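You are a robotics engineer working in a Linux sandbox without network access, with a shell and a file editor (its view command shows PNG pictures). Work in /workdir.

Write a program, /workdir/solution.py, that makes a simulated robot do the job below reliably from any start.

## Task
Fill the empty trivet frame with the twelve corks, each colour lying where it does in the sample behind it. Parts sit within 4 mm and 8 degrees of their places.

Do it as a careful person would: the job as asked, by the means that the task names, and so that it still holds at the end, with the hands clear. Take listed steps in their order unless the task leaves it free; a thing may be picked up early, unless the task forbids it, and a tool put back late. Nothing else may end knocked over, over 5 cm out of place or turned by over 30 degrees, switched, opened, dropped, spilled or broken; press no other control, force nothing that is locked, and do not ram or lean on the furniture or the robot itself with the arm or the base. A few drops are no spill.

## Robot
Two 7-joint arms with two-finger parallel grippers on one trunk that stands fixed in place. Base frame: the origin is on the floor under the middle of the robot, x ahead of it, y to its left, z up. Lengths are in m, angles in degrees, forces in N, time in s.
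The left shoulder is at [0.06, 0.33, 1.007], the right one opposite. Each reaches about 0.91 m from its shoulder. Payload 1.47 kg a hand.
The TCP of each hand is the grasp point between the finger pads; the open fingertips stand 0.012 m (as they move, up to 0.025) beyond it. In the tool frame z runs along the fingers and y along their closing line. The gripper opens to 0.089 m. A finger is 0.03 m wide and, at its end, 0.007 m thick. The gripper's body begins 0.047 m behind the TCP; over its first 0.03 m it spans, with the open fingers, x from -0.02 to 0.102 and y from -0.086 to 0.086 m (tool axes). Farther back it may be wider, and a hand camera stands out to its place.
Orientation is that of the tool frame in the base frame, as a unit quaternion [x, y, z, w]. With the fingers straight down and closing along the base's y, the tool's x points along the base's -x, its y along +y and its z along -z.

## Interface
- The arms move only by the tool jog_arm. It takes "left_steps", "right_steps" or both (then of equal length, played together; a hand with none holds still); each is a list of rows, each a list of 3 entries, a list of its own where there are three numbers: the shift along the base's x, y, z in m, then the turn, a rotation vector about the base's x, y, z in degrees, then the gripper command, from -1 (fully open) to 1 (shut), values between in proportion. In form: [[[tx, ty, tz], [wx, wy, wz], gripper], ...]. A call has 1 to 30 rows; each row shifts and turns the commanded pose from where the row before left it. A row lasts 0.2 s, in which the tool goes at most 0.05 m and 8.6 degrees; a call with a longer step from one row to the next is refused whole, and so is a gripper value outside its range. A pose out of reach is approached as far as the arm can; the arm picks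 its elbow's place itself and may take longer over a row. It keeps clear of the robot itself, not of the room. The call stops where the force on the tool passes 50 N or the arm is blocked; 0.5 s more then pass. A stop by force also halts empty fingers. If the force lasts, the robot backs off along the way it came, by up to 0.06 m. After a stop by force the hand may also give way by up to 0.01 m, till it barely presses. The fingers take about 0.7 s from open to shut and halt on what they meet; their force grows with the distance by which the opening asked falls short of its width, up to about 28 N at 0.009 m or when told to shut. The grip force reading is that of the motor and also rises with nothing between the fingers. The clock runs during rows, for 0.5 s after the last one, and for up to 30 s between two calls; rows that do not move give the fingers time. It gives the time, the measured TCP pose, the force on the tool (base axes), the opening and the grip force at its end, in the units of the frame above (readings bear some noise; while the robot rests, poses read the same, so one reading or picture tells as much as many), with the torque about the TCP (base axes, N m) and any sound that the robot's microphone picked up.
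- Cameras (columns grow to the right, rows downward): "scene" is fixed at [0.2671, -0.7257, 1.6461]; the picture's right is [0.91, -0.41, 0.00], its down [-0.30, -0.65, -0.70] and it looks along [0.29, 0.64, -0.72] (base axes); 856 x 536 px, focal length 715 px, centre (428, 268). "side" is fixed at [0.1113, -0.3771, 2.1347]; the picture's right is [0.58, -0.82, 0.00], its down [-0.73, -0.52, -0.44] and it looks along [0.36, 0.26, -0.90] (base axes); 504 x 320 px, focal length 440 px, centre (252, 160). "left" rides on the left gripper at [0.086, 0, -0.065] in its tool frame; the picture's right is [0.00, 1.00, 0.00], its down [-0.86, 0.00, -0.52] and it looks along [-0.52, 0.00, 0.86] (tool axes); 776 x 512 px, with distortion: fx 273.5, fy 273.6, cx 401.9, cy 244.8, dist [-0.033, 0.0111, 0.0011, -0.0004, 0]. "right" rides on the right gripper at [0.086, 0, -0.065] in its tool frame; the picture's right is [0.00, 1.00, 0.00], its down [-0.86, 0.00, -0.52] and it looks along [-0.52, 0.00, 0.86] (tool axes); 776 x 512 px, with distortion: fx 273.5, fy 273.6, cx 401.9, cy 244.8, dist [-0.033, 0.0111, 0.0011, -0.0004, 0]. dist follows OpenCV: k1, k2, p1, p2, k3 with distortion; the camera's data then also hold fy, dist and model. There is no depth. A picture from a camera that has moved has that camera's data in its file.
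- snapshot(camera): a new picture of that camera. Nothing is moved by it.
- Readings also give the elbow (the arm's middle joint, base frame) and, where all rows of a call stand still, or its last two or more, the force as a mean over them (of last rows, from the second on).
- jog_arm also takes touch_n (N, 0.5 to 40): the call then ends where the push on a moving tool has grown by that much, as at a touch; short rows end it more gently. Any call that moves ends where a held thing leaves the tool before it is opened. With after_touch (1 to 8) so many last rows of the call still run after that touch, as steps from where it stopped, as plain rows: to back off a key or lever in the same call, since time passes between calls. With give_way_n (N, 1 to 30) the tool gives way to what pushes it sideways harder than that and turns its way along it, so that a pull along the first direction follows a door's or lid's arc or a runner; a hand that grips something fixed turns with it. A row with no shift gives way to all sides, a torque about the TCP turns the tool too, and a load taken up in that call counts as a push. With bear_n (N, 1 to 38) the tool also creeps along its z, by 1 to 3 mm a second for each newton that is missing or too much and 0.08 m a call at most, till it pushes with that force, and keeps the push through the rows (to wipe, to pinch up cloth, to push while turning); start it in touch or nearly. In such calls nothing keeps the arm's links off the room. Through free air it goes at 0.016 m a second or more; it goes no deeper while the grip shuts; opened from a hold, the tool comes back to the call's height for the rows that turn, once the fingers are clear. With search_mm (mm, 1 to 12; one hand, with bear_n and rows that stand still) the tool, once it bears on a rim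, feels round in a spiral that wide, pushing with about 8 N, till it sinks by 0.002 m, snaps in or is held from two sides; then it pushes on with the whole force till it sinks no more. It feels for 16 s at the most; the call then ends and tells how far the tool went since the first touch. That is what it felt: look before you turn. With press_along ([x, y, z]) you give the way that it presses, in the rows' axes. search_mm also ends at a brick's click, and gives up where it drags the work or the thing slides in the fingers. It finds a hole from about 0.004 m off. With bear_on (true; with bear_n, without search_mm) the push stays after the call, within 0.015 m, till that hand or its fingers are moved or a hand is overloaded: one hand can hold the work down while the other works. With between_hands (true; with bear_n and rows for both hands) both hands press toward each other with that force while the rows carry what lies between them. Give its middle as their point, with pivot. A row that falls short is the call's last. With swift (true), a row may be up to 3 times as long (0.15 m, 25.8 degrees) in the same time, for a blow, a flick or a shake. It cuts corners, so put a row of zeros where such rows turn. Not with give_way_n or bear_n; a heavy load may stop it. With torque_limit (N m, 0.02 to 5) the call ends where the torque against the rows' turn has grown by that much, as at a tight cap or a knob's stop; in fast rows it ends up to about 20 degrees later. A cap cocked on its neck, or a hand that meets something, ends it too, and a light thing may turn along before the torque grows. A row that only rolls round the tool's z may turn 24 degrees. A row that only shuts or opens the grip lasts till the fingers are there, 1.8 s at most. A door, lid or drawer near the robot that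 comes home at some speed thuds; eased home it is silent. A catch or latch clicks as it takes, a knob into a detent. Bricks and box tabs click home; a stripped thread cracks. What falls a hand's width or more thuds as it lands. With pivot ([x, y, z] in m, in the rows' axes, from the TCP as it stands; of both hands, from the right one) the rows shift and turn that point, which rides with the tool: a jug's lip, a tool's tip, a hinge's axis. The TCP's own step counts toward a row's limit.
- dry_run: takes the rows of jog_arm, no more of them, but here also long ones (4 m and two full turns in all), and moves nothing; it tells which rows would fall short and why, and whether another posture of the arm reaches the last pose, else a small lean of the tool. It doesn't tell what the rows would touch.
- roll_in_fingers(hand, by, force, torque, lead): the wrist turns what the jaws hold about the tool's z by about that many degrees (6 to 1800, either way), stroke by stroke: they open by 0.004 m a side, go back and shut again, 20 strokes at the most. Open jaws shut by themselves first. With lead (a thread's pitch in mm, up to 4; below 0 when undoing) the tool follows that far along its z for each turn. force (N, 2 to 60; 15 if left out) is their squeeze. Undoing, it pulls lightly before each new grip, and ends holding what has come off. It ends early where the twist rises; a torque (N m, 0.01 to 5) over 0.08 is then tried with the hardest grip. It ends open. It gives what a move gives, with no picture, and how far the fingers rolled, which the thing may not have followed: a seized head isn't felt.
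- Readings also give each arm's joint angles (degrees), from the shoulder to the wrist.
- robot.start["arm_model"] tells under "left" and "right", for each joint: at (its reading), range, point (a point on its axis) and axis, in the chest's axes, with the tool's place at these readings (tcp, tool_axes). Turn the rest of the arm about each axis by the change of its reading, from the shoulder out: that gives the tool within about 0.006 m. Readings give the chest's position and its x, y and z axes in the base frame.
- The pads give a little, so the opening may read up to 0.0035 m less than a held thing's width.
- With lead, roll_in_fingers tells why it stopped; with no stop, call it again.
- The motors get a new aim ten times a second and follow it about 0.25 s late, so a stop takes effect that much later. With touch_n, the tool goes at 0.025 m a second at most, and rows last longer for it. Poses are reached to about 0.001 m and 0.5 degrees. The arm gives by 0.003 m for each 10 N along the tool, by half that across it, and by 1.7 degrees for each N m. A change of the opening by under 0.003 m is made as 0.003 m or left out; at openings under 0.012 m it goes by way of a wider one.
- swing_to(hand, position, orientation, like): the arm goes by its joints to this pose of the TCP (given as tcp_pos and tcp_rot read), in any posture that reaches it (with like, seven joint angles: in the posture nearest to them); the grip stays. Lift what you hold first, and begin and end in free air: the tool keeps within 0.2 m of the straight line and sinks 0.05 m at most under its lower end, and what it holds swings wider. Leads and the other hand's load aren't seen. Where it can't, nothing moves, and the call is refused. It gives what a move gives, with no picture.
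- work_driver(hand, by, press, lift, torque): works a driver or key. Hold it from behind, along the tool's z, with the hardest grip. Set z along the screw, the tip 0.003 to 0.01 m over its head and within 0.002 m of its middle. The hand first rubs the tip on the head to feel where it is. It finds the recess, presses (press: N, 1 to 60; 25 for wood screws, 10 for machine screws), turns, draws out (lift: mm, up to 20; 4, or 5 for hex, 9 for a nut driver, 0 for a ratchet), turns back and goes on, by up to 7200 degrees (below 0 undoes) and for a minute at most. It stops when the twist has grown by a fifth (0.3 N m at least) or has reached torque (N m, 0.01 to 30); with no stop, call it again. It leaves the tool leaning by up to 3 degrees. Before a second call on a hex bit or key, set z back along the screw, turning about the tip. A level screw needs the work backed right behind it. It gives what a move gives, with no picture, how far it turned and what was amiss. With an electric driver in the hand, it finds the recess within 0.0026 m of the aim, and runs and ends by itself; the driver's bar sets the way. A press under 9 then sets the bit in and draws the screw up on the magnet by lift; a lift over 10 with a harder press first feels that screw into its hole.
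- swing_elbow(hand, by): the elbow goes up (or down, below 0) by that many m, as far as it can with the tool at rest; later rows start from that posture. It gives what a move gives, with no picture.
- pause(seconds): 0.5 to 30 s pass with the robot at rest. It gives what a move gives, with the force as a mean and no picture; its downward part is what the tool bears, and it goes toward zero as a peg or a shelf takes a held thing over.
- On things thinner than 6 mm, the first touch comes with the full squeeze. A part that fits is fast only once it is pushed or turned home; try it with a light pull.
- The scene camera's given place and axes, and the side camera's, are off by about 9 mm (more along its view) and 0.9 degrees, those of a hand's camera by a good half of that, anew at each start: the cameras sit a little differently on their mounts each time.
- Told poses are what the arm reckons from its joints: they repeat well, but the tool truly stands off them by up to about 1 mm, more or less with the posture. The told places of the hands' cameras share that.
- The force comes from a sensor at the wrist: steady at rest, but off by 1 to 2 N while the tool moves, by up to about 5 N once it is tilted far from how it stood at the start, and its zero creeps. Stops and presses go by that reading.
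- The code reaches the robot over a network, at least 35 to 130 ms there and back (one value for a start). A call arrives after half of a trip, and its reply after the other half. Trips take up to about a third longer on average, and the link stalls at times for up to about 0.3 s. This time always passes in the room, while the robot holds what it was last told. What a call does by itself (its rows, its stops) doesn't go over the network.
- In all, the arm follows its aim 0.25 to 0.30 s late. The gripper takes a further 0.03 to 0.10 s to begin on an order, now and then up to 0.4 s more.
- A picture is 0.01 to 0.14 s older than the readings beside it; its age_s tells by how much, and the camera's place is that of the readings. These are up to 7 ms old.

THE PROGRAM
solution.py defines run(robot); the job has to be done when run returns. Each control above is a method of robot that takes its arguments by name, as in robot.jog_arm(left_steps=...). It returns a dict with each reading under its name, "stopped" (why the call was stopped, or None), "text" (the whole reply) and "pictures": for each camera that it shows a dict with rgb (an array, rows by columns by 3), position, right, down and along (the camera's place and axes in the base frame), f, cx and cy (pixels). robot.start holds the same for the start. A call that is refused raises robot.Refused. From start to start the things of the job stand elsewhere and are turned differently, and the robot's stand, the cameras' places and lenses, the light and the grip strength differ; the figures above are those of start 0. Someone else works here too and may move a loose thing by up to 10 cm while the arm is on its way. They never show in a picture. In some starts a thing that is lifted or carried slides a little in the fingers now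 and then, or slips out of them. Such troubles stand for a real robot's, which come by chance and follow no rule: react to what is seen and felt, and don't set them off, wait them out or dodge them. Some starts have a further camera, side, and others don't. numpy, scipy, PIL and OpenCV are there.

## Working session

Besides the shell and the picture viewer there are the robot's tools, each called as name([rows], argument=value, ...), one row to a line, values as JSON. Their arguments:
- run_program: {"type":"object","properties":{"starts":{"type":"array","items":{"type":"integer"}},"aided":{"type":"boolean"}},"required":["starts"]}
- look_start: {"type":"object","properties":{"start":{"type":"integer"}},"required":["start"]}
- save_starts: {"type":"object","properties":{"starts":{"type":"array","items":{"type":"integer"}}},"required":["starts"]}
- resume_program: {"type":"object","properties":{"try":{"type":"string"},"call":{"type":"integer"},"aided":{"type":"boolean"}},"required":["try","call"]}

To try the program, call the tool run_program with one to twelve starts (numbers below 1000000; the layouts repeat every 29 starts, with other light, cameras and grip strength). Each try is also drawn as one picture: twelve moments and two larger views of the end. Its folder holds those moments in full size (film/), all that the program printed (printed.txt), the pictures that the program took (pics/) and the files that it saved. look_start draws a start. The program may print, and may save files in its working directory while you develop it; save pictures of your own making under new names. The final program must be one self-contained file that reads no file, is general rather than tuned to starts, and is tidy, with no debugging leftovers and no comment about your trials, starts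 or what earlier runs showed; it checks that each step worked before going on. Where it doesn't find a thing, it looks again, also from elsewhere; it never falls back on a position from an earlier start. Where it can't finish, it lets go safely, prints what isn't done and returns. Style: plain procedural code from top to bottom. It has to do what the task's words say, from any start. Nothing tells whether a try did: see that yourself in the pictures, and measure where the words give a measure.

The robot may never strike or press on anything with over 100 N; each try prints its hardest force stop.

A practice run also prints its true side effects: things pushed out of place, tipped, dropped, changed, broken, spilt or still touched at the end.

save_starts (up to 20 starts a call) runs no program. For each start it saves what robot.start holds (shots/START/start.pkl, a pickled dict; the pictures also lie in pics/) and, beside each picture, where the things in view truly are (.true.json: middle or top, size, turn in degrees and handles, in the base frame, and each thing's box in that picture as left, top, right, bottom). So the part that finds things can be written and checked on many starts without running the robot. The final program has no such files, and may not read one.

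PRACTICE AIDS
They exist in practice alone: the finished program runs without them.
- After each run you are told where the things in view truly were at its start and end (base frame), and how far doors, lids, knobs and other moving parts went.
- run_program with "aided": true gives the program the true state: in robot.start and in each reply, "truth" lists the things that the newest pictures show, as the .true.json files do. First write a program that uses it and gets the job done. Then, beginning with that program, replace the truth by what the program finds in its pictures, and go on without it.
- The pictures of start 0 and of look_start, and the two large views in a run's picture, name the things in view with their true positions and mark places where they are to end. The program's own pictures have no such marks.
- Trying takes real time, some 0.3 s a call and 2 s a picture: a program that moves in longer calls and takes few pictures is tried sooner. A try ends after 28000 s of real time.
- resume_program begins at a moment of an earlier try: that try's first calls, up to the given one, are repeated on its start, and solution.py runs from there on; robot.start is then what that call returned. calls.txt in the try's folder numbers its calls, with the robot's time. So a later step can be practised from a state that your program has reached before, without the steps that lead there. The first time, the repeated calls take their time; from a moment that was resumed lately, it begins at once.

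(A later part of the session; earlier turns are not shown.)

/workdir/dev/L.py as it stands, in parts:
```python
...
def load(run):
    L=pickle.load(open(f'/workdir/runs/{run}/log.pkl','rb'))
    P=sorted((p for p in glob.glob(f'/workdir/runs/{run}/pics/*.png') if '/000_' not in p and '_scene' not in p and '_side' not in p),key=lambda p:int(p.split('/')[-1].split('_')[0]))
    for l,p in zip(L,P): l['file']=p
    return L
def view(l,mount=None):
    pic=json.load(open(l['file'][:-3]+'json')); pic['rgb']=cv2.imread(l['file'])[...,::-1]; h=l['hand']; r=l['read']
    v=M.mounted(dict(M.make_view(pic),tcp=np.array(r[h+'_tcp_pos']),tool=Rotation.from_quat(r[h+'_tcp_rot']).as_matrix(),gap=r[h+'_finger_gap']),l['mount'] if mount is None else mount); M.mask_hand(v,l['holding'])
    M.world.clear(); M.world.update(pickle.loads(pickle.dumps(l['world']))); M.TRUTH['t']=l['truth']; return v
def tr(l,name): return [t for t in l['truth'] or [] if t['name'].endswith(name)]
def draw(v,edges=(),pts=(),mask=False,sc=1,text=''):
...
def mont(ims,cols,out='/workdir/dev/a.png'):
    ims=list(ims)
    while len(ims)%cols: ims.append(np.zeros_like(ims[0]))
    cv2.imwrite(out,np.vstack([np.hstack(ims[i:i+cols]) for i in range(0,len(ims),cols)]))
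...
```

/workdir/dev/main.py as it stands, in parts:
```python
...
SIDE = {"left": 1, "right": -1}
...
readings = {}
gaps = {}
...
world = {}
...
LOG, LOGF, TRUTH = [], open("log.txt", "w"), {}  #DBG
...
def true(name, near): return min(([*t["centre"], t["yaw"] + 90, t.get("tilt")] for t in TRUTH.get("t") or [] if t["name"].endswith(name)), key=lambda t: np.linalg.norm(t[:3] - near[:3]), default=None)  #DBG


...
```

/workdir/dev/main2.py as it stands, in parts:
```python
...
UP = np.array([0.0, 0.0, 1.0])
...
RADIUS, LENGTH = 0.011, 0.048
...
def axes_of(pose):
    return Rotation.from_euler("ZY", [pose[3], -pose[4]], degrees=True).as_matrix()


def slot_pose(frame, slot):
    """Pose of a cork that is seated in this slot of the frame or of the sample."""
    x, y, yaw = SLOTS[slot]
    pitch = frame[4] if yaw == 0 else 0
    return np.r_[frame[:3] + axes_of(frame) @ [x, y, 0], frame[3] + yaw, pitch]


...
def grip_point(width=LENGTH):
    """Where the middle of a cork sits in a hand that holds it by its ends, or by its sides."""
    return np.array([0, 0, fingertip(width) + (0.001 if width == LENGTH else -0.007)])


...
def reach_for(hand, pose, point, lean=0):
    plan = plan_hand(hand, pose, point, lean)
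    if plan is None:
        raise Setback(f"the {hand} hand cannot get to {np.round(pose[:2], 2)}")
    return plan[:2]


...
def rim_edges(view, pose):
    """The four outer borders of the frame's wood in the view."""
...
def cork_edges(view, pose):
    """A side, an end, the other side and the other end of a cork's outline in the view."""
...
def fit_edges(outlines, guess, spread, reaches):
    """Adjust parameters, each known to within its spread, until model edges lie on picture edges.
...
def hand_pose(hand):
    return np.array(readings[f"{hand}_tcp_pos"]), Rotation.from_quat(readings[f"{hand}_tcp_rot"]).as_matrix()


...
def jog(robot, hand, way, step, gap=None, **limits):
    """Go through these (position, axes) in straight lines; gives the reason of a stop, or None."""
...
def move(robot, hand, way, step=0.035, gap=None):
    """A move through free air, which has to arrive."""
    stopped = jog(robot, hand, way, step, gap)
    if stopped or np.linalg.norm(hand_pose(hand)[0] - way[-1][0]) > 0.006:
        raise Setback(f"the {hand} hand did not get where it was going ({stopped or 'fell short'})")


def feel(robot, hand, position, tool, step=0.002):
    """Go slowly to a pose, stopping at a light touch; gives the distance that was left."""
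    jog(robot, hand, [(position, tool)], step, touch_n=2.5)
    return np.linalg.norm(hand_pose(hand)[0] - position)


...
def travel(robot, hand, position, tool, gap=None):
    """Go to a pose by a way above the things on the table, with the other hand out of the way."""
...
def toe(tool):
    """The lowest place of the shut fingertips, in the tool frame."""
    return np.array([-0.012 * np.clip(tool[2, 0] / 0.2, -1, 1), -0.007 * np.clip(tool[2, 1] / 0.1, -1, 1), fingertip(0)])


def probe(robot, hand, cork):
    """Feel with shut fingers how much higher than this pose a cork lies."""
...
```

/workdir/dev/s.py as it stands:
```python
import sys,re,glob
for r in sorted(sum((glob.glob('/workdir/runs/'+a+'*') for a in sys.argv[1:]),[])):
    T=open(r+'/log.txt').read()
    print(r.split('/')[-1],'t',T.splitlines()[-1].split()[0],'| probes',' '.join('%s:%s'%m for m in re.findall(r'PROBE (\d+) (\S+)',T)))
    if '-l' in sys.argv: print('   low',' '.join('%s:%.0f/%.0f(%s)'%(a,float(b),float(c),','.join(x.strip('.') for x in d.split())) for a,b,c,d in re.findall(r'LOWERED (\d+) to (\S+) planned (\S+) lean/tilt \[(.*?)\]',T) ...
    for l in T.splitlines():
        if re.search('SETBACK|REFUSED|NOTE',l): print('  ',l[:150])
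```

View /workdir/dev/a.png

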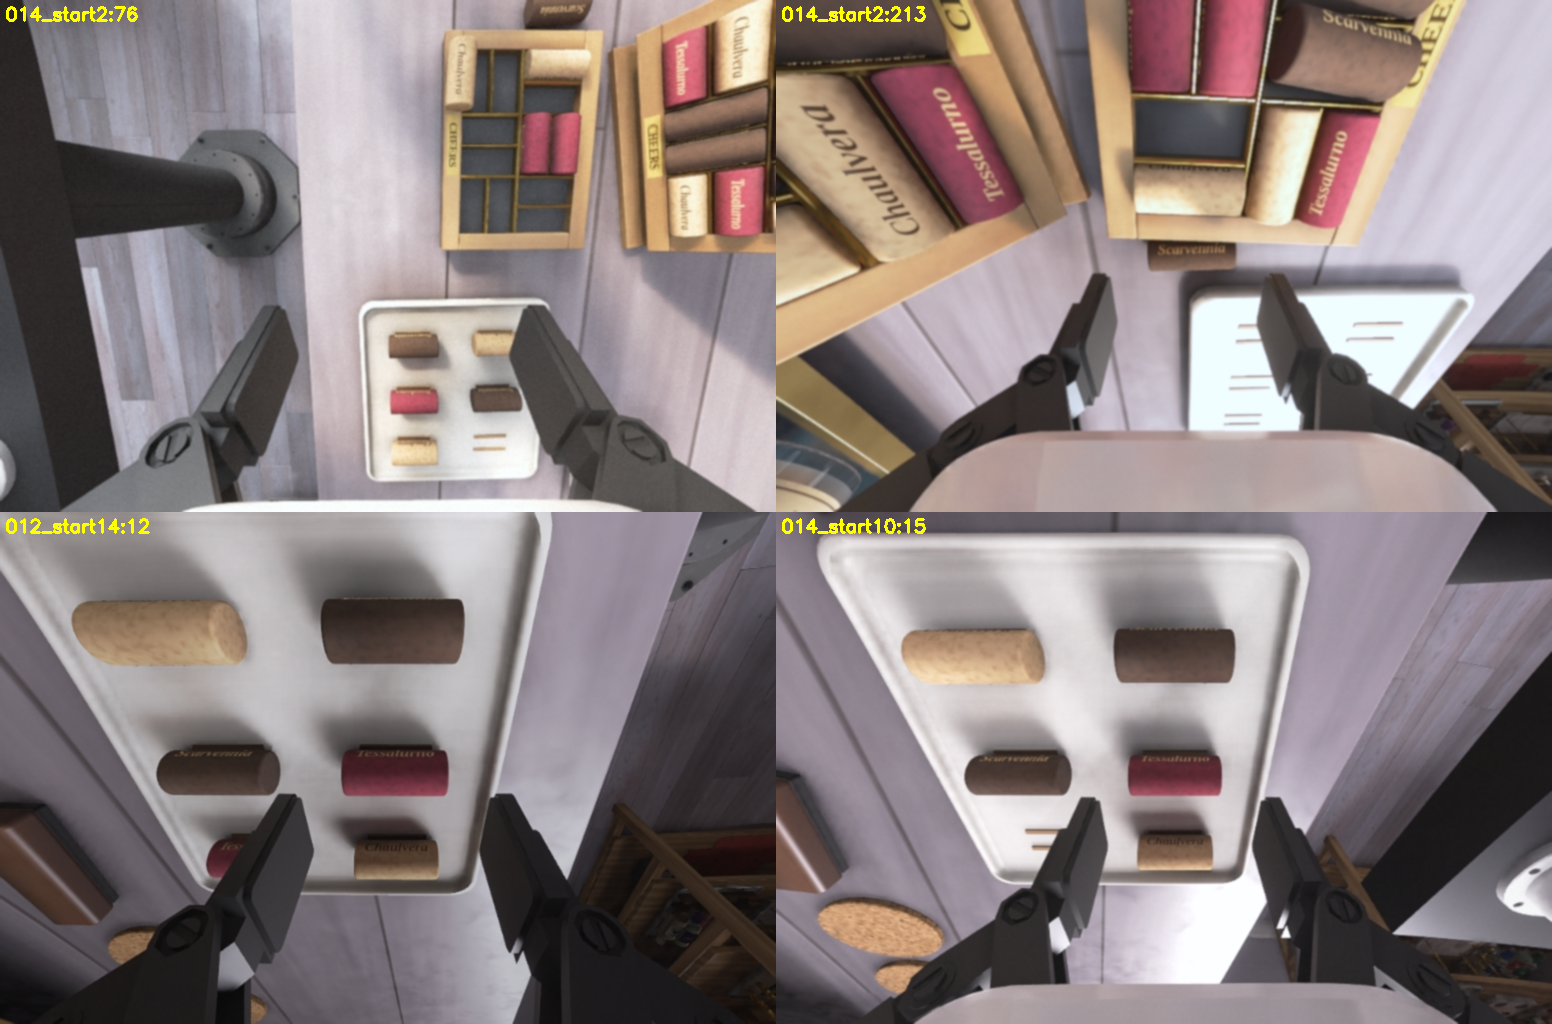

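```bash
cd /workdir && cat > dev/c7.py <<'E'
import pickle,numpy as np
np.set_printoptions(precision=2,suppress=True,linewidth=200)
R=pickle.load(open('/workdir/dev/col.pkl','rb'))
R=[r for r in R if r[2]!='wine' and not np.isnan(r[8]) and not (r[0]=='014_start2' and r[1]>30 and r[3]=='tray')]
a=np.array([r[5:] for r in R]); y=np.array([r[2]=='pale' for r in R]); W=np.array([r[3] for r in R]); d=np.array([r[4] for r in R])
close=(W=='tray')&(abs(a[:,11]-.066)<.004)&(d<.18); surv=(W=='tray')&(a[:,11]>.08)
def hue(c): return (c[:,0]-c[:,1])/np.maximum(c[:,0]-c[:,2],.01*c.sum(1))
def rep(name,z):
    print(name.ljust(26),*['| %s %5.2f %5.2f'%(n,z[m&~y].max(),z[m&y].min()) for n,m in (('sample',W=='sample'),('frame',W=='frame'),('survey',surv),('close',close),('tray',W=='tray'))])
lg=np.log(a[:,:3].sum(1)/330); ring=np.log(a[:,3:6].sum(1)/330); med=np.log(a[:,7]/460)
for p in (0,.5,1):
  c=a[:,:3].copy(); c[:,1]*=(.95/a[:,6])**p
  for k in (3,5,10):
    rep(f'p{p} k{k}',(lg-k*(hue(c)-.58))/k)
    rep(f'p{p} k{k} med',(lg-med-k*(hue(c)-.58))/k)
for k in (0.01,1,3,5): rep(f'ring k{k}',(lg-ring+.6-k*(hue(a[:,:3])-.58)))
E
python dev/c7.py
```

```text
p0 k3                      | sample -0.00  0.07 | frame -0.03 -0.17 | survey -0.01  0.00 | close -0.10 -0.09 | tray -0.01 -0.09
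p0 k3 med                  | sample  0.00  0.11 | frame -0.05 -0.10 | survey -0.04  0.07 | close -0.11 -0.06 | tray -0.02 -0.06
p0 k5                      | sample -0.01  0.06 | frame -0.04 -0.07 | survey -0.03  0.02 | close -0.09 -0.05 | tray -0.03 -0.05
p0 k5 med                  | sample -0.01  0.09 | frame -0.04 -0.03 | survey -0.05  0.07 | close -0.09 -0.03 | tray -0.04 -0.03
p0 k10                     | sample -0.01  0.05 | frame -0.04 -0.00 | survey -0.04  0.02 | close -0.08 -0.02 | tray -0.04 -0.02
p0 k10 med                 | sample -0.01  0.07 | frame -0.04  0.02 | survey -0.04  0.04 | close -0.08 -0.01 | tray -0.04 -0.01
p0.5 k3                    | sample -0.01  0.09 | frame -0.03 -0.18 | survey -0.01  0.02 | close -0.10 -0.10 | tray -0.01 -0.10
p0.5 k3 med                | sample -0.01  0.13 | frame -0.04 -0.11 | survey -0.04  0.07 | close -0.10 -0.07 | tray -0.02 -0.07
p0.5 k5                    | sample -0.02  0.08 | frame -0.03 -0.08 | survey -0.03  0.04 | close -0.08 -0.06 | tray -0.03 -0.06
p0.5 k5 med                | sample -0.01  0.10 | frame -0.03 -0.05 | survey -0.04  0.08 | close -0.08 -0.04 | tray -0.04 -0.04
p0.5 k10                   | sample -0.02  0.07 | frame -0.03 -0.01 | survey -0.03  0.05 | close -0.07 -0.03 | tray -0.03 -0.03
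p0.5 k10 med               | sample -0.02  0.08 | frame -0.03  0.00 | survey -0.03  0.07 | close -0.06 -0.02 | tray -0.03 -0.02
p1 k3                      | sample -0.01  0.10 | frame -0.02 -0.19 | survey -0.00  0.04 | close -0.05 -0.11 | tray -0.00 -0.11
p1 k3 med                  | sample -0.01  0.14 | frame -0.03 -0.13 | survey -0.01  0.08 | close -0.07 -0.08 | tray -0.01 -0.08
p1 k5                      | sample -0.03  0.09 | frame -0.02 -0.10 | survey -0.02  0.06 | close -0.06 -0.07 | tray -0.02 -0.07
p1 k5 med                  | sample -0.02  0.12 | frame -0.02 -0.06 | survey -0.03  0.08 | close -0.06 -0.05 | tray -0.03 -0.05
p1 k10                     | sample -0.03  0.08 | frame -0.02 -0.03 | survey -0.02  0.07 | close -0.06 -0.04 | tray -0.02 -0.04
p1 k10 med                 | sample -0.03  0.10 | frame -0.02 -0.01 | survey -0.02  0.08 | close -0.05 -0.03 | tray -0.02 -0.03
ring k0.01                 | sample  0.63  0.76 | frame  0.76  0.62 | survey  0.14  0.04 | close -0.13 -0.00 | tray  0.58 -0.05
ring k1                    | sample  0.57  0.90 | frame  0.69  0.69 | survey -0.02  0.05 | close -0.24  0.01 | tray  0.47 -0.07
ring k3                    | sample  0.49  0.99 | frame  0.56  0.82 | survey -0.25  0.06 | close -0.45  0.03 | tray  0.29 -0.09
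ring k5                    | sample  0.42  1.04 | frame  0.43  0.95 | survey -0.40  0.08 | close -0.60  0.05 | tray  0.12 -0.12
```

```bash
cd /workdir && grep -nE " (25[6-9]|26[0-4])\.[0-9]" runs/014_start8/calls.txt | cut -c1-140; head -3 runs/014_start8/calls.txt | cut -c1-200; awk '$1>240 && $1<380' runs/014_start8/log.txt | grep -E " frame " | cut -c1-150
cat > dev/exp.py <<'E'
"""python dev/exp.py RUN LOOKINDEX body.py : solution = main + state of that look + body"""
import sys,pickle,numpy as np
l=pickle.load(open(f'/workdir/runs/{sys.argv[1]}/log.pkl','rb')); i=int(sys.argv[2])
mounts={x['hand']:x['mount'] for x in l[:i+1]}
s=open('/workdir/dev/main.py').read()
s+='\n\nSTATE=pickle.loads(%r)\n'%pickle.dumps((l[i]['world'],mounts))
s+='''
def restore(robot):
    readings.update(robot.start); world.update(STATE[0]); mounts.update(STATE[1])
    for h in SIDE: gaps[h]=readings[h+"_finger_gap"]
def tell(robot,hand,near,tag=""):
    TRUTH["t"]=robot.snapshot(camera=hand).get("truth"); print(tag,"cork",true("cork",near),"frame",true("trivet frame",near),"F",readings[hand+"_contact_force"])
'''
s+=open(sys.argv[3]).read()
open('/workdir/solution.py','w').write(s); compile(s,'s','exec')
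E
```

```text
143:143 257.5 s jog_arm
144:144 258.5 s jog_arm
145:145 259.6 s jog_arm
146:146 260.8 s jog_arm
147:147 263.5 s jog_arm
148:148 264.5 s jog_arm
1 2.6 s swing_to
2 8.2 s swing_to
3 12.3 s jog_arm
 251.4 frame [0.7402 0.0304 0.7824 0.0567 0.    ] [1. 1. 1. 1.] true [0.74, 0.03, 0.771, 0.0, 0]
 253.3 frame [0.7402 0.0303 0.7822 0.0794 0.    ] [1.   0.29 0.71 1.  ] true [0.74, 0.03, 0.771, 0.0, 0]
 325.8 frame [0.7405 0.0307 0.7837 0.0464 0.    ] [1. 1. 1. 1.] true [0.74, 0.03, 0.771, 0.0, 0]
 374.6 frame [0.7401 0.0301 0.7828 0.1382 0.    ] [1. 1. 1. 1.] true [0.74, 0.03, 0.771, 0.0, 0]
```

```bash
cd /workdir && cat > dev/b1.py <<'E'
def run(robot):
    restore(robot); hand="left"; cork=slot_pose(world["frame"],4); print(cork); tell(robot,hand,cork)
    for side in (1,-1):
        outward = side * axes_of(cork)[:, 0]
        end = cork + np.r_[LENGTH / 2 * outward + (RADIUS + 0.003) * UP, 0, 0]
        _, tool = reach_for(hand, end + np.r_[0.01 * outward, 0, 0], grip_point())
        flush = end[:3] - tool @ toe(tool) + (0.007 + toe(tool)[1] * tool[:, 1] @ outward) * outward
        travel(robot, hand, flush + 0.008 * outward + 0.019 * UP, tool, 0)
        feel(robot, hand, flush + 0.008 * outward, tool, 0.003)
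        for d in (0,2,4,6,8,10,12):
            e=feel(robot, hand, flush - d*0.001 * outward, tool); tell(robot,hand,cork,f"{side} {d} left {e*1e3:.1f}")
        back = hand_pose(hand)[0] + 0.002 * outward
        move(robot, hand, [(back, tool), (np.r_[back[:2], flush[2] + 0.019], tool)], 0.01); tell(robot,hand,cork,"up")
    print(probe(robot,hand,cork))
E
python dev/exp.py 014_start8 39 dev/b1.py
```

```text
(no output)
```

resume_program(try="014_start8", call=145, aided=true)

```text
start 8: the program ran to its end; ended at 291 s after 40 calls; force stops 0; side effects: ct cork on the floor; picture: runs/015_start8/film.png
truly, at the start (base frame, m): trivet frame middle [0.74, 0.03, 0.771], turned -90.0 degrees; wine-stained cork middle [0.646, -0.21, 0.776], turned -91.0 degrees; pale cork middle [0.67, 0.33, 0.776], turned -89.0 degrees; dark cork middle [0.73, -0.212, 0.776], turned -91.0 degrees; dark cork middle [0.673, 0.206, 0.776], turned -89.0 degrees; pale cork middle [0.757, 0.208, 0.776], turned -89.0 degrees; wine-stained cork middle [0.754, 0.332, 0.776], turned -89.0 degrees; pale cork middle [0.645, -0.272, 0.776], turned -91.0 degrees; dark cork middle [0.647, -0.148, 0.776], turned -91.0 degrees; wine-stained cork middle [0.672, 0.268, 0.776], turned -89.0 degrees; wine-stained cork middle [0.729, -0.274, 0.776], turned -91.0 degrees; dark cork middle [0.756, 0.27, 0.776], turned -89.0 degrees; pale cork middle [0.731, -0.15, 0.776], turned -91.0 degrees; cork tray middle [0.714, 0.269, 0.766], turned -89.0 degrees
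truly, at the end (base frame, m): trivet frame middle [0.74, 0.03, 0.771], turned -90.0 degrees; wine-stained cork middle [0.646, -0.21, 0.776], turned -91.0 degrees; pale cork middle [0.728, 0.082, 0.786], turned 1.0 degrees; dark cork middle [0.73, -0.212, 0.776], turned -91.0 degrees; dark cork middle [0.673, 0.206, 0.776], turned -89.0 degrees; pale cork middle [0.766, 0.094, 0.782], turned -90.0 degrees; wine-stained cork middle [0.754, 0.332, 0.776], turned -89.0 degrees; pale cork middle [0.645, -0.272, 0.776], turned -91.0 degrees; dark cork middle [0.647, -0.148, 0.776], turned -91.0 degrees; wine-stained cork middle [0.445, -0.191, 0.011], turned -160.0 degrees; wine-stained cork middle [0.753, 0.03, 0.782], turned -180.0 degrees; dark cork middle [0.766, 0.069, 0.782], turned -90.0 degrees; pale cork middle [0.731, -0.15, 0.776], turned -91.0 degrees; sample trivet middle [0.91, -0.007, 0.831], turned -104.0 degrees; cork tray middle [0.714, 0.269, 0.766], turned -89.0 degrees; cork tray middle [0.688, -0.211, 0.766], turned -91.0 degrees
truly, parts that move: middle table drawer slides from 0 (shut) to 330 (open) mm: 0 at the start, 0 to 0 on the way, 0 at the end
[ 0.7271  0.0824  0.7828 90.0567  0.    ]
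 cork [0.727, 0.082, 0.786, 92.0, 79] frame [0.74, 0.03, 0.771, 0.0, 0] F [-0.7, 0.1, 0.6]
1 0 left 0.7 cork [0.727, 0.082, 0.786, 92.0, 79] frame [0.74, 0.03, 0.771, 0.0, 0] F [-0.7, -0.2, 0.6]
1 2 left 1.0 cork [0.727, 0.082, 0.786, 92.0, 79] frame [0.74, 0.03, 0.771, 0.0, 0] F [-0.8, 0.2, 0.4]
1 4 left 0.6 cork [0.727, 0.082, 0.786, 92.0, 79] frame [0.74, 0.03, 0.771, 0.0, 0] F [-0.6, 0.2, 0.4]
1 6 left 0.4 cork [0.727, 0.082, 0.786, 92.0, 79] frame [0.74, 0.03, 0.771, 0.0, 0] F [-0.6, 0.3, 0.2]
1 8 left 0.2 cork [0.727, 0.082, 0.786, 92.0, 79] frame [0.74, 0.03, 0.771, 0.0, 0] F [-0.4, 0.5, 0.6]
1 10 left 0.9 cork [0.727, 0.082, 0.786, 92.0, 79] frame [0.74, 0.03, 0.771, 0.0, 0] F [-0.6, 0.3, 0.5]
1 12 left 0.6 cork [0.727, 0.082, 0.786, 92.0, 79] frame [0.74, 0.03, 0.771, 0.0, 0] F [-0.4, 0.2, 0.3]
up cork [0.727, 0.082, 0.786, 92.0, 79] frame [0.74, 0.03, 0.771, 0.0, 0] F [-0.7, 0.2, 0.3]
-1 0 left 0.4 cork [0.727, 0.082, 0.786, 92.0, 79] frame [0.74, 0.03, 0.771, 0.0, 0] F [-0.9, 0.2, 0.6]
-1 2 left 1.2 cork [0.727, 0.082, 0.786, 92.0, 79] frame [0.74, 0.03, 0.771, 0.0, 0] F [-0.4, 0.4, 0.4]
-1 4 left 2.2 cork [0.727, 0.082, 0.787, 91.0, 77] frame [0.74, 0.03, 0.771, 0.0, 0] F [-0.9, -1.8, 1.3]
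-1 6 left 3.2 cork [0.728, 0.082, 0.786, 91.0, 78] frame [0.74, 0.03, 0.771, 0.0, 0] F [-1.0, -1.7, 1.1]
-1 8 left 5.0 cork [0.727, 0.082, 0.786, 91.0, 77] frame [0.74, 0.03, 0.771, 0.0, 0] F [-1.0, -1.5, 1.2]
-1 10 left 7.1 cork [0.728, 0.082, 0.787, 91.0, 77] frame [0.74, 0.03, 0.771, 0.0, 0] F [-0.9, -1.0, 1.1]
-1 12 left 8.8 cork [0.728, 0.082, 0.787, 91.0, 77] frame [0.74, 0.03, 0.771, 0.0, 0] F [-0.8, -1.3, 0.5]
up cork [0.728, 0.082, 0.786, 91.0, 79] frame [0.74, 0.03, 0.771, 0.0, 0] F [-0.6, -0.1, 0.3]
0.0045554383101495954
```

```bash
cd /workdir && python dev/s.py 013 012 -l | grep -E "low|probes" | cut -c1-260; grep -A14 "LOWERED" runs/013_start19/log.txt | grep -E "LOWERED|PROBE" | cut -c1-120 | head -40
```

```text
012_start11 t 418.2 | probes 0:-0.2 1:0.0 2:-0.8 3:-0.9 4:-0.4 5:-0.2 6:0.2 7:0.6 8:-0.4 9:-0.7 10:-0.6 11:-0.4
   low 0:3/3(16,0) 1:6/5(20,0) 2:5/6(10,-5) 3:3/4(4,-5) 4:2/1(0,0) 5:1/0(0,0) 6:9/9(36,2) 7:6/6(36,0) 8:0/1(6,0) 9:-0/0(2,0) 10:11/10(16,0) 11:10/10(0,0)
012_start13 t 392.1 | probes 0:-0.6 1:-0.8 2:-1.1 3:-1.3 4:-0.9 5:-1.1 6:-0.8 7:-0.8 8:-1.0 9:-0.8 10:-1.0 11:-1.0
   low 0:2/2(14,0) 1:1/2(6,0) 2:5/0(0,0) 3:8/0(0,0) 4:1/0(0,0) 5:0/0(0,0) 6:8/0(0,0) 7:-0/0(0,0) 8:2/1(0,0) 9:3/0(0,0) 10:9/9(0,0) 11:10/10(0,0)
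012_start14 t 369.4 | probes 0:0.0 1:0.8 2:-0.4 3:-0.2 4:0.6
   low 0:4/4(20,0) 1:3/3(16,0) 2:8/9(16,-9) 3:8/8(4,-11) 4:2/2(6,0)
012_start4 t 395.9 | probes 0:1.2 1:-0.4 2:0.1 3:0.3 4:0.8 5:0.1 6:-0.5 7:-0.4 8:-0.0 9:-0.4 10:-0.6 11:0.1
   low 0:5/4(22,0) 1:3/3(12,0) 2:0/0(0,0) 3:2/0(0,0) 4:4/0(4,0) 5:4/1(0,0) 6:-0/1(0,0) 7:0/0(0,0) 8:1/1(4,0) 9:2/0(0,0) 10:8/9(0,0) 11:10/9(0,0)
012_start6 t 252.6 | probes 0:-0.2 1:0.3
   low 0:5/3(14,0) 1:2/2(4,0)
012_start7 t 244.6 | probes 0:0.2 1:0.2
   low 0:4/4(14,0) 1:6/1(6,0)
012_start8 t 479.5 | probes 0:0.2 1:-0.5 2:-0.7 3:-0.9 4:-0.4 5:-0.7 6:-0.2 7:0.1 8:-0.6 9:-0.4 10:0.0 11:-0.5
   low 0:6/6(24,0) 1:2/2(12,0) 2:6/6(20,-3) 3:5/4(8,-5) 4:1/0(2,0) 5:1/0(0,0) 6:10/10(24,6) 7:7/7(24,4) 8:6/1(6,0) 9:1/0(2,0) 10:10/10(14,0) 11:9/10(2,0)
012_start9 t 361.3 | probes 0:-0.3 1:-1.0 2:-0.9 3:-0.9 4:-0.6 5:-1.0 6:-0.8
   low 0:1/1(8,0) 1:1/0(0,0) 2:1/1(0,0) 3:1/1(0,0) 4:1/0(0,0) 5:0/1(0,0) 6:0/1(0,0)
013_start14 t 416.6 | probes 0:-0.8 1:-0.2 2:-1.3 3:-1.0 4:-0.7 5:-1.0 6:-0.8 7:-1.0 8:-1.0 9:-1.7 10:-1.4 11:-0.2
   low 0:4/4(20,0) 1:4/4(16,0) 2:8/8(10,-11) 3:7/7(4,-11) 4:8/0(6,0) 5:1/0(0,0) 6:8/6(26,1) 7:6/4(20,1) 8:0/0(2,0) 9:1/0(0,0) 10:9/9(6,0) 11:10/10(14,0)
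013_start16 t 398.9 | probes 0:0.1 1:-0.3 2:-0.7 3:-1.0 4:-0.5 5:-0.3 6:-0.2 7:-0.4 8:-0.1 9:-0.2 10:-0.5 11:-0.9
   low 0:3/1(6,0) 1:2/0(0,0) 2:0/1(0,0) 3:8/0(0,0) 4:2/1(0,0) 5:0/0(0,0) 6:8/0(0,0) 7:7/0(0,0) 8:1/0(0,0) 9:2/0(0,0) 10:8/9(0,0) 11:8/9(0,0)
013_start18 t 409.1 | probes 0:-0.0 1:-0.1 2:-0.5 3:-0.6 4:-0.7 5:-0.3 6:-0.2 7:-0.1 8:-0.3 9:-0.5 10:-0.0 11:-0.1
   low 0:2/0(0,0) 1:0/1(2,0) 2:0/0(0,0) 3:-0/0(0,0) 4:3/0(0,0) 5:1/0(0,0) 6:0/0(0,0) 7:2/0(0,0) 8:1/0(0,0) 9:2/0(0,0) 10:10/9(0,0) 11:9/9(0,0)
013_start19 t 486.1 | probes 0:-0.1 1:0.0 2:-0.3 3:-0.1 4:-0.5 5:-0.4 6:-0.4 7:-0.5 8:0.0 9:-0.3 10:-0.2 11:5.9 11:5.6 11:-0.2
   low 0:4/3(18,0) 1:2/2(4,0) 2:8/0(0,0) 3:2/2(8,0) 4:-0/0(0,0) 5:-0/0(0,0) 6:-0/0(0,0) 7:0/0(0,0) 8:0/0(0,0) 9:-1/0(0,0) 10:10/11(8,0) 11:9/9(4,0)
013_start4 t 410.6 | probes 0:-0.1 1:-1.2 2:-0.2 3:-0.5 4:-0.2 5:-0.3 6:-1.2 7:-1.3 8:-1.1 9:-1.3 10:-1.0 11:-0.6
   low 0:2/2(6,0) 1:0/0(0,0) 2:2/0(0,0) 3:7/0(0,0) 4:0/0(0,0) 5:1/0(0,0) 6:0/0(0,0) 7:7/0(0,0) 8:0/1(0,0) 9:7/0(0,0) 10:8/8(0,0) 11:9/9(0,0)
013_start6 t 404.2 | probes 0:-1.0 1:-0.4 2:-1.2 3:-1.2 4:-0.9 5:-0.7 6:-1.0 7:-1.3 8:-1.0 9:-1.7 10:-1.5 11:-1.6
   low 0:2/2(12,0) 1:2/1(4,0) 2:1/0(0,0) 3:7/0(0,0) 4:-0/0(0,0) 5:2/0(0,0) 6:10/0(0,0) 7:1/0(0,0) 8:0/0(0,0) 9:-0/0(0,0) 10:9/9(0,0) 11:10/9(0,0)
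013_start7 t 429.2 | probes 0:-0.1 1:-0.7 2:-0.7 3:-0.6 4:-0.7 5:-0.7 6:-0.7 7:-0.7 8:-0.4 9:-1.0 10:-0.5 11:-0.8
   low 0:3/3(14,0) 1:1/1(6,0) 2:7/1(0,0) 3:0/0(0,0) 4:-1/0(0,0) 5:-0/0(0,0) 6:-0/0(0,0) 7:7/0(0,0) 8:2/0(0,0) 9:1/0(0,0) 10:8/9(0,0) 11:9/8(0,0)
013_start9 t 405.8 | probes 0:-0.0 1:-0.5 2:-0.2 3:-0.6 4:-0.5 5:-0.7 6:-0.2 7:-0.3 8:-0.1 9:0.0 10:-0.6 11:-0.6
   low 0:3/2(8,0) 1:0/0(0,0) 2:1/0(0,0) 3:8/0(0,0) 4:3/2(0,0) 5:2/0(0,0) 6:2/0(0,0) 7:8/0(0,0) 8:1/0(0,0) 9:4/0(0,0) 10:10/10(0,0) 11:9/9(0,0)
  79.4 LOWERED 0 to 3.7 planned 3.3 lean/tilt [18.  0.] held [-0.5405 -0.     23.7747] axial 0.2
  85.9 PROBE 0 -0.1
 113.5 LOWERED 1 to 1.7 planned 2.1 lean/tilt [4. 0.] held [ 0.3056 -0.     22.2768] axial -0.5
 120.0 PROBE 1 0.0
 139.8 LOWERED 2 to 8.1 planned 0.0 lean/tilt [0. 0.] held [-0.4771  0.     23.6612] axial 0.0
 146.2 PROBE 2 -0.3
 170.3 LOWERED 3 to 2.2 planned 2.4 lean/tilt [8. 0.] held [-0.0949 -0.     22.7254] axial 0.2
 176.9 PROBE 3 -0.1
 197.8 LOWERED 4 to -0.5 planned 0.3 lean/tilt [0. 0.] held [-0.3409 -0.     23.9545] axial 0.1
 204.6 PROBE 4 -0.5
 225.4 LOWERED 5 to -0.2 planned 0.0 lean/tilt [0. 0.] held [ 0.6897  0.     23.4847] axial 0.1
 232.2 PROBE 5 -0.4
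 258.9 LOWERED 6 to -0.3 planned 0.2 lean/tilt [0. 0.] held [ 0.0772 -0.     23.2809] axial 0.2
 265.7 PROBE 6 -0.4
 285.1 LOWERED 7 to 0.4 planned 0.0 lean/tilt [0. 0.] held [-0.1722 -0.     24.6021] axial 0.5
 291.9 PROBE 7 -0.5
 312.2 LOWERED 8 to 0.1 planned 0.5 lean/tilt [0. 0.] held [ 0.2724  0.     23.0038] axial -0.1
 318.9 PROBE 8 0.0
 339.6 LOWERED 9 to -0.6 planned 0.0 lean/tilt [0. 0.] held [ 0.2237 -0.     23.4704] axial 0.3
 346.4 PROBE 9 -0.3
 372.4 LOWERED 10 to 10.3 planned 10.6 lean/tilt [8. 0.] held [-0.5188 -0.     23.4271] axial 0.1
 378.8 PROBE 10 -0.2
 397.1 LOWERED 11 to 8.8 planned 9.0 lean/tilt [4. 0.] held [ 0.0312 -0.     23.8473] axial 0.6
 402.9 PROBE 11 5.9
```

```bash
cd /workdir && cat > dev/b1.py <<'E'
def run(robot):
    restore(robot); hand="left"; cork=slot_pose(world["frame"],4); tell(robot,hand,cork)
    outward = -axes_of(cork)[:, 0]
    _, tool = reach_for(hand, cork, grip_point())
    top = cork[:3] + RADIUS * UP + 0.015 * outward - tool @ toe(tool)
    travel(robot, hand, top + 0.022 * UP, tool, 0)
    for n in (3, 6, 10, 15, 20):
        jog(robot, hand, [(top - 0.002 * UP, tool)], 0.002, touch_n=n); tell(robot,hand,cork,f"{n} N h {(hand_pose(hand)[0]-top)[2]*1e3:.1f}")
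        move(robot, hand, [(top + 0.014 * UP, tool)], 0.01)
    tell(robot,hand,cork,"up")
    for n in (3, 6):
        jog(robot, hand, [(top - 0.002 * UP, tool)], 0.002, touch_n=n)
        p=hand_pose(hand)[0]
        jog(robot, hand, [(p - 0.004 * outward - 0.003*UP, tool)], 0.001); tell(robot,hand,cork,f"drag {n} N h {(hand_pose(hand)[0]-top)*1e3}")
        move(robot, hand, [(top + 0.014 * UP, tool)], 0.01); tell(robot,hand,cork,"up")
    print(probe(robot,hand,cork))
E
python dev/exp.py 014_start8 39 dev/b1.py
```

```text
(no output)
```

resume_program(try="014_start8", call=145, aided=true)

```text
start 8: the program ran to its end; ended at 293 s after 31 calls; force stops 0; side effects: ct cork on the floor; picture: runs/016_start8/film.png
truly, at the start (base frame, m): trivet frame middle [0.74, 0.03, 0.771], turned -90.0 degrees; wine-stained cork middle [0.646, -0.21, 0.776], turned -91.0 degrees; pale cork middle [0.67, 0.33, 0.776], turned -89.0 degrees; dark cork middle [0.73, -0.212, 0.776], turned -91.0 degrees; dark cork middle [0.673, 0.206, 0.776], turned -89.0 degrees; pale cork middle [0.757, 0.208, 0.776], turned -89.0 degrees; wine-stained cork middle [0.754, 0.332, 0.776], turned -89.0 degrees; pale cork middle [0.645, -0.272, 0.776], turned -91.0 degrees; dark cork middle [0.647, -0.148, 0.776], turned -91.0 degrees; wine-stained cork middle [0.672, 0.268, 0.776], turned -89.0 degrees; wine-stained cork middle [0.729, -0.274, 0.776], turned -91.0 degrees; dark cork middle [0.756, 0.27, 0.776], turned -89.0 degrees; pale cork middle [0.731, -0.15, 0.776], turned -91.0 degrees; cork tray middle [0.714, 0.269, 0.766], turned -89.0 degrees
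truly, at the end (base frame, m): trivet frame middle [0.74, 0.03, 0.771], turned -90.0 degrees; wine-stained cork middle [0.646, -0.21, 0.776], turned -91.0 degrees; pale cork middle [0.727, 0.082, 0.782], turned 0.0 degrees; dark cork middle [0.73, -0.212, 0.776], turned -91.0 degrees; dark cork middle [0.673, 0.206, 0.776], turned -89.0 degrees; pale cork middle [0.766, 0.094, 0.782], turned -90.0 degrees; wine-stained cork middle [0.754, 0.332, 0.776], turned -89.0 degrees; pale cork middle [0.645, -0.272, 0.776], turned -91.0 degrees; dark cork middle [0.647, -0.148, 0.776], turned -91.0 degrees; wine-stained cork middle [0.445, -0.191, 0.011], turned -160.0 degrees; wine-stained cork middle [0.753, 0.03, 0.782], turned -180.0 degrees; dark cork middle [0.766, 0.069, 0.782], turned -90.0 degrees; pale cork middle [0.731, -0.15, 0.776], turned -91.0 degrees; sample trivet middle [0.91, -0.007, 0.831], turned -104.0 degrees; cork tray middle [0.714, 0.269, 0.766], turned -89.0 degrees; cork tray middle [0.688, -0.211, 0.766], turned -91.0 degrees
 cork [0.727, 0.082, 0.786, 92.0, 79] frame [0.74, 0.03, 0.771, 0.0, 0] F [-0.7, 0.1, 0.6]
3 N h 7.4 cork [0.727, 0.082, 0.786, 91.0, 80] frame [0.74, 0.03, 0.771, 0.0, 0] F [-0.8, 0.3, 1.0]
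6 N h 6.9 cork [0.728, 0.082, 0.786, 90.0, 81] frame [0.74, 0.03, 0.771, 0.0, 0] F [-0.8, 0.3, 1.3]
10 N h -0.7 cork [0.728, 0.082, 0.782, 90.0, 90] frame [0.74, 0.03, 0.771, 0.0, 0] F [-0.9, 0.3, 2.8]
15 N h -0.5 cork [0.727, 0.082, 0.782, 90.0, 90] frame [0.74, 0.03, 0.771, 0.0, 0] F [-0.6, 0.1, 2.2]
20 N h -0.8 cork [0.727, 0.082, 0.782, 90.0, 90] frame [0.74, 0.03, 0.771, 0.0, 0] F [-0.5, 0.1, 0.9]
up cork [0.727, 0.082, 0.782, 90.0, 90] frame [0.74, 0.03, 0.771, 0.0, 0] F [-0.8, 0.3, 0.2]
drag 3 N h [-0.0834  2.0847 -0.8446] cork [0.727, 0.082, 0.782, 90.0, 90] frame [0.74, 0.03, 0.771, 0.0, 0] F [-0.9, -2.0, 4.6]
up cork [0.727, 0.082, 0.782, 90.0, 90] frame [0.74, 0.03, 0.771, 0.0, 0] F [-0.4, 0.1, 0.7]
drag 6 N h [ 0.1166  1.4847 -0.8446] cork [0.727, 0.082, 0.782, 90.0, 90] frame [0.74, 0.03, 0.771, 0.0, 0] F [-0.6, -2.6, 5.3]
up cork [0.727, 0.082, 0.782, 90.0, 90] frame [0.74, 0.03, 0.771, 0.0, 0] F [-0.7, 0.2, 0.2]
-0.000844561689850476
```

```bash
cd /workdir && cat > dev/h1.py <<'E'
import sys; sys.path.insert(0,'dev')
from L import *
for run in sum((sorted(glob.glob('runs/'+a+'*')) for a in sys.argv[1:]),[]):
    out=[]
    for i,l in enumerate(load(run[5:])):
        if not l['holding']: continue
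        h=l['hand']; r=l['read']; p=np.array(r[h+'_tcp_pos']); T=Rotation.from_quat(r[h+'_tcp_rot']).as_matrix()
        c=[(np.array(t['centre'])-p)@T for t in tr(l,' cork')]
        if not c: continue
        c=min(c,key=lambda c:np.linalg.norm(c-[0,0,.023])); out.append(c*1e3)
    a=np.array(out)
    if len(a): print(run[5:],len(a),'min',a.min(0).round(1),'med',np.median(a,0).round(1),'max',a.max(0).round(1))
E
python dev/h1.py 012 014; cat runs/012_start4/printed.txt | head; ls runs | head -20 | tr '\n' ' '
```

```text
012_start11 13 min [ 0.2 -1.3 20.7] med [ 1.2 -0.4 22. ] max [ 2.6  0.1 23.4]
012_start13 12 min [ 0.6 -0.4 20.6] med [ 1.7  0.1 21.3] max [ 2.6  0.7 22.8]
012_start14 9 min [-0.4  0.2 21.9] med [ 0.9  0.9 22.8] max [ 1.5  1.1 23.6]
012_start4 12 min [ 0.4 -0.6 20. ] med [ 1.3 -0.1 21.3] max [ 3.6  0.6 24. ]
012_start6 6 min [ 0.9  0.1 20.6] med [ 2.   0.4 21.6] max [ 3.5  1.  22.5]
012_start7 6 min [-0.2 -0.3 21.4] med [ 1.3  0.1 21.9] max [ 2.1  0.2 23.3]
012_start8 15 min [ 0.4 -0.5 21.1] med [ 1.2 -0.2 22. ] max [ 2.3  0.6 22.5]
012_start9 10 min [ 0.4 -0.4 21.5] med [ 1.2 -0.2 21.9] max [ 2.   0.7 23.1]
014_start1 32 min [ 0.7 -0.7 20.6] med [ 1.5  0.2 22.2] max [ 2.   1.  26.5]
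014_start10 12 min [ 0.2 -0.8 20.7] med [ 1.3 -0.2 21.4] max [ 1.9  0.3 22.1]
014_start2 30 min [ 0.7 -0.7 20.2] med [ 1.4  0.2 21.8] max [ 4.1  0.8 24.5]
014_start8 29 min [-0.4 -0.6 20.8] med [ 1.1 -0.1 21.8] max [ 3.4  0.7 25.7]
All twelve corks are seated as in the sample.
003_start0 004_start0 005_start0 005_start1 005_start10 005_start12 005_start14 005_start15 005_start16 005_start17 005_start5 005_start8 006_start0 007_start1 007_start14 007_start15 007_start17 007_start2 007_start3 007_start5 
```

```bash
cd /workdir && cat > dev/h2.py <<'E'
import sys; sys.path.insert(0,'dev')
from L import *
V=[]
for run in sum((sorted(glob.glob('runs/'+a+'*')) for a in sys.argv[1:]),[]):
    for i,l in enumerate(load(run[5:])):
        h=l['hand']; r=l['read']
        if abs(r[h+'_finger_gap']-.066)>.003 or not l['truth'] or 'file' not in l: continue
        v=view(l); t=min(tr(l,' cork'),key=lambda t:np.linalg.norm(np.array(t['centre'])-v['tcp']-v['tool']@[0,0,.063]))
        if t['centre'][2]!=0.776: continue
        f=tr(l,'trivet frame'); df=l['world']['frame'][:3]-f[0]['centre']-[0,0,.011] if f else np.full(3,np.nan)
        V.append((run[5:],i,v,t,df))
print(len(V))
for Lg,Rd in ((.048,.011),(.0474,.011),(.047,.011),(.0474,.0108)):
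    M.LENGTH,M.RADIUS=Lg,Rd; E=[]
    for run,i,v,t,df in V:
        g=np.r_[t['centre'],t['yaw']+90,0]; c=t['name'][:4]
        p,(sh,)=M.fit_edges(lambda x:[(v,c,M.cork_edges(v,x))],g-[0,0,.002,0,0],[0.01,0.01,0.004,10,0],(10,6,3,3))
        E.append((c,*((p[:3]-g[:3])@v['tool']*1e3),*sh,*(df@v['tool']*1e3)))
    for c in ('pale','dark','wine'):
        a=np.array([e[1:] for e in E if e[0]==c]); print(Lg,Rd,c,len(a),'mean',np.nanmean(a,0).round(2),'sd',np.nanstd(a,0)[:3].round(2),'max',abs(a[:,:3]).max(0).round(1))
E
python dev/h2.py 012 014
```

```text
147
0.048 0.011 pale 49 mean [-1.23 -0.05  1.5   0.79  1.    0.98  1.    0.05  0.1  -0.83] sd [0.47 0.35 0.39] max [2.3 1.2 2.2]
0.048 0.011 dark 48 mean [-1.24 -0.12  1.52  0.66  1.    0.49  1.   -0.02  0.07 -0.83] sd [0.51 0.46 0.39] max [2.5 1.  2.4]
0.048 0.011 wine 50 mean [-1.67 -0.06  2.01  0.78  1.    0.99  1.   -0.1  -0.12 -0.76] sd [0.52 0.44 0.55] max [2.8 0.9 3. ]
0.0474 0.011 pale 49 mean [-0.34 -0.05  0.31  0.78  1.    0.97  1.    0.05  0.1  -0.83] sd [0.47 0.36 0.36] max [1.3 1.2 1. ]
0.0474 0.011 dark 48 mean [-0.12 -0.12  0.13  0.66  1.    0.49  1.   -0.02  0.07 -0.83] sd [0.51 0.46 0.37] max [1.4 1.1 1.1]
0.0474 0.011 wine 50 mean [-0.79 -0.06  0.84  0.81  1.    0.99  1.   -0.1  -0.12 -0.76] sd [0.52 0.44 0.52] max [2.  1.  1.8]
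0.047 0.011 pale 49 mean [ 0.24 -0.05 -0.46  0.78  1.    0.97  1.    0.05  0.1  -0.83] sd [0.47 0.36 0.34] max [1.3 1.2 1.4]
0.047 0.011 dark 48 mean [ 0.59 -0.12 -0.76  0.66  1.    0.49  1.   -0.02  0.07 -0.83] sd [0.5  0.47 0.35] max [1.7 1.  1.5]
0.047 0.011 wine 50 mean [-0.23 -0.06  0.09  0.84  1.    0.99  1.   -0.1  -0.12 -0.76] sd [0.52 0.44 0.49] max [1.5 0.9 1.1]
0.0474 0.0108 pale 49 mean [-0.08 -0.05 -0.16  0.79  1.    0.97  1.    0.05  0.1  -0.83] sd [0.46 0.36 0.38] max [1.1 1.2 1.4]
0.0474 0.0108 dark 48 mean [-0.17 -0.12 -0.12  0.67  1.    0.49  1.   -0.02  0.07 -0.83] sd [0.5  0.46 0.34] max [1.4 1.  0.8]
0.0474 0.0108 wine 50 mean [-0.55 -0.05  0.4   0.78  1.    0.98  1.   -0.1  -0.12 -0.76] sd [0.5  0.44 0.5 ] max [1.6 0.9 1.3]
```

```bash
cd /workdir && cat > dev/j.py <<'E'
import sys,glob,pickle,numpy as np
for run in sum((sorted(glob.glob('/workdir/runs/'+a+'*')) for a in sys.argv[1:]),[]):
    try: L=pickle.load(open(run+'/log.pkl','rb'))
    except Exception as e: continue
    seen={}; out=[]
    for i,l in enumerate(L):
        for t in l.get('truth') or []:
            n=t['name']; c=np.array(t['centre'])
            if n.endswith(' cork') and c[2]>0.779: continue
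            S=seen.setdefault(n,[])
            if not any(np.linalg.norm(c-s)<0.004 for s in S): S.append(c); out.append((i,n))
    print(run.split('/')[-1],{n:len(s) for n,s in seen.items()})
E
python dev/j.py 005 006 007 012 | cut -c1-200; ls runs/013_start4
```

```text
005_start0 {'trivet frame': 1, 'wine-stained cork': 4, 'pale cork': 4, 'dark cork': 4, 'cork tray': 2, 'sample trivet': 1, 'middle table drawer': 1, 'record brush': 1, 'coaster': 1, 'dip dish': 1, 'tu
005_start1 {'trivet frame': 1, 'wine-stained cork': 4, 'pale cork': 4, 'dark cork': 4, 'cork tray': 2, 'record brush': 1, 'sample trivet': 1, 'middle table drawer': 1, 'dip dish': 1, 'tumbler': 1}
005_start10 {'trivet frame': 1, 'wine-stained cork': 4, 'pale cork': 4, 'dark cork': 4, 'cork tray': 2, 'sample trivet': 1, 'record brush': 1, 'coaster': 1, 'dip dish': 1}
005_start12 {'trivet frame': 1, 'wine-stained cork': 4, 'pale cork': 4, 'dark cork': 4, 'cork tray': 2, 'sample trivet': 1, 'middle table drawer': 1, 'record brush': 1, 'coaster': 1, 'dip dish': 1, 't
005_start14 {'trivet frame': 1, 'wine-stained cork': 4, 'pale cork': 4, 'dark cork': 4, 'cork tray': 2, 'middle table drawer': 1, 'sample trivet': 1, 'record brush': 1, 'coaster': 1, 'dip dish': 1, 't
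005_start15 {'trivet frame': 1, 'wine-stained cork': 4, 'pale cork': 4, 'dark cork': 4, 'cork tray': 2, 'sample trivet': 1, 'record brush': 1, 'dip dish': 1, 'tumbler': 1}
005_start16 {'trivet frame': 1, 'wine-stained cork': 4, 'pale cork': 4, 'dark cork': 4, 'cork tray': 2, 'sample trivet': 1, 'middle table drawer': 1, 'record brush': 1, 'coaster': 1, 'dip dish': 1, 't
005_start17 {'trivet frame': 1, 'wine-stained cork': 4, 'pale cork': 4, 'dark cork': 4, 'cork tray': 2, 'sample trivet': 1, 'middle table drawer': 1, 'record brush': 1, 'dip dish': 1, 'tumbler': 1}
005_start5 {'trivet frame': 1, 'wine-stained cork': 4, 'pale cork': 4, 'dark cork': 4, 'cork tray': 2, 'sample trivet': 1, 'middle table drawer': 1, 'record brush': 1, 'coaster': 1, 'dip dish': 1, 'tu
005_start8 {'trivet frame': 1, 'wine-stained cork': 4, 'pale cork': 4, 'dark cork': 4, 'cork tray': 2, 'sample trivet': 1, 'middle table drawer': 1, 'record brush': 1, 'coaster': 1, 'dip dish': 1, 'tu
006_start0 {'trivet frame': 1, 'wine-stained cork': 4, 'pale cork': 4, 'dark cork': 4, 'cork tray': 2, 'dip dish': 1, 'tumbler': 1, 'sample trivet': 1, 'middle table drawer': 1, 'screw cap': 2, 'recor
007_start1 {'trivet frame': 1, 'wine-stained cork': 4, 'pale cork': 4, 'dark cork': 4, 'cork tray': 2, 'dip dish': 1, 'sample trivet': 1, 'middle table drawer': 1, 'screw cap': 1, 'record brush': 1, '
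007_start14 {'trivet frame': 1, 'wine-stained cork': 4, 'pale cork': 4, 'dark cork': 4, 'cork tray': 2, 'dip dish': 1, 'middle table drawer': 1, 'sample trivet': 1, 'record brush': 1, 'coaster': 1, 't
007_start15 {'trivet frame': 1, 'wine-stained cork': 4, 'pale cork': 4, 'dark cork': 4, 'cork tray': 2, 'dip dish': 1, 'tumbler': 1, 'sample trivet': 1, 'middle table drawer': 1, 'screw cap': 2, 'reco
007_start17 {'trivet frame': 1, 'wine-stained cork': 4, 'pale cork': 4, 'dark cork': 4, 'cork tray': 2, 'dip dish': 1, 'sample trivet': 1, 'middle table drawer': 1, 'record brush': 1, 'coaster': 1, 't
007_start2 {'trivet frame': 1, 'wine-stained cork': 4, 'pale cork': 4, 'dark cork': 4, 'cork tray': 2, 'dip dish': 1, 'sample trivet': 1, 'middle table drawer': 1, 'screw cap': 2, 'record brush': 1, '
007_start3 {'trivet frame': 1, 'wine-stained cork': 4, 'pale cork': 4, 'dark cork': 4, 'cork tray': 2, 'dip dish': 1, 'sample trivet': 1, 'screw cap': 2, 'record brush': 1, 'coaster': 1, 'tumbler': 1}
007_start5 {'trivet frame': 1, 'wine-stained cork': 4, 'pale cork': 4, 'dark cork': 4, 'cork tray': 2, 'dip dish': 1, 'tumbler': 1, 'sample trivet': 1, 'middle table drawer': 1, 'screw cap': 1, 'recor
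007_start8 {'trivet frame': 1, 'wine-stained cork': 4, 'pale cork': 4, 'dark cork': 4, 'cork tray': 2, 'dip dish': 1, 'sample trivet': 1, 'middle table drawer': 1, 'record brush': 1, 'coaster': 1, 'sc
012_start11 {'trivet frame': 1, 'wine-stained cork': 4, 'pale cork': 4, 'dark cork': 4, 'sample trivet': 1, 'cork tray': 2, 'middle table drawer': 1, 'screw cap': 2, 'dip dish': 1, 'tumbler': 1, 'reco
012_start13 {'trivet frame': 1, 'wine-stained cork': 4, 'pale cork': 4, 'dark cork': 4, 'sample trivet': 1, 'cork tray': 2, 'screw cap': 2, 'middle table drawer': 1, 'dip dish': 1, 'tumbler': 1, 'reco
012_start14 {'trivet frame': 1, 'wine-stained cork': 4, 'pale cork': 4, 'dark cork': 4, 'sample trivet': 1, 'cork tray': 2, 'middle table drawer': 1, 'screw cap': 2, 'dip dish': 1, 'tumbler': 1, 'reco
012_start4 {'trivet frame': 2, 'wine-stained cork': 4, 'pale cork': 4, 'dark cork': 4, 'sample trivet': 3, 'screw cap': 3, 'cork tray': 2, 'dip dish': 1, 'tumbler': 1, 'record brush': 1, 'coaster': 1}
012_start6 {'trivet frame': 1, 'wine-stained cork': 4, 'pale cork': 4, 'dark cork': 4, 'cork tray': 2, 'sample trivet': 1, 'middle table drawer': 1, 'screw cap': 2, 'dip dish': 1, 'tumbler': 1, 'recor
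012_start7 {'trivet frame': 1, 'wine-stained cork': 4, 'pale cork': 4, 'dark cork': 4, 'sample trivet': 1, 'cork tray': 2, 'screw cap': 2, 'dip dish': 1, 'tumbler': 1, 'record brush': 1, 'coaster': 1}
012_start8 {'trivet frame': 1, 'wine-stained cork': 4, 'pale cork': 4, 'dark cork': 4, 'sample trivet': 1, 'cork tray': 2, 'middle table drawer': 1, 'screw cap': 2, 'foil capsule': 1, 'dip dish': 1, '
012_start9 {'trivet frame': 1, 'wine-stained cork': 4, 'pale cork': 4, 'dark cork': 4, 'sample trivet': 1, 'cork tray': 2, 'screw cap': 2, 'dip dish': 1, 'tumbler': 1, 'record brush': 1, 'coaster': 1}
calls.txt
film
film.png
log.pkl
log.txt
pics
printed.txt
solution.py
```

```bash
cd /workdir && cat > dev/h3.py <<'E'
import sys; sys.path.insert(0,'dev')
from L import *
L=load(sys.argv[1]); H=[l for l in L if l['holding']][1::2]
ims=[]
for l in H:
    v=view(l); f=M.world['frame']; p,(sh,)=M.fit_edges(lambda x:[(v,'wood',M.rim_edges(v,x))],f,[0.01,0.01,0.002,3,0],(4,3))
    ims.append(cv2.resize(draw(v,[M.rim_edges(v,f)],text=str(np.round(sh,2)),mask=True),None,fx=.5,fy=.5,interpolation=cv2.INTER_AREA))
mont(ims,4)
E
python dev/h3.py 013_start14
```

```text
(no output)
```

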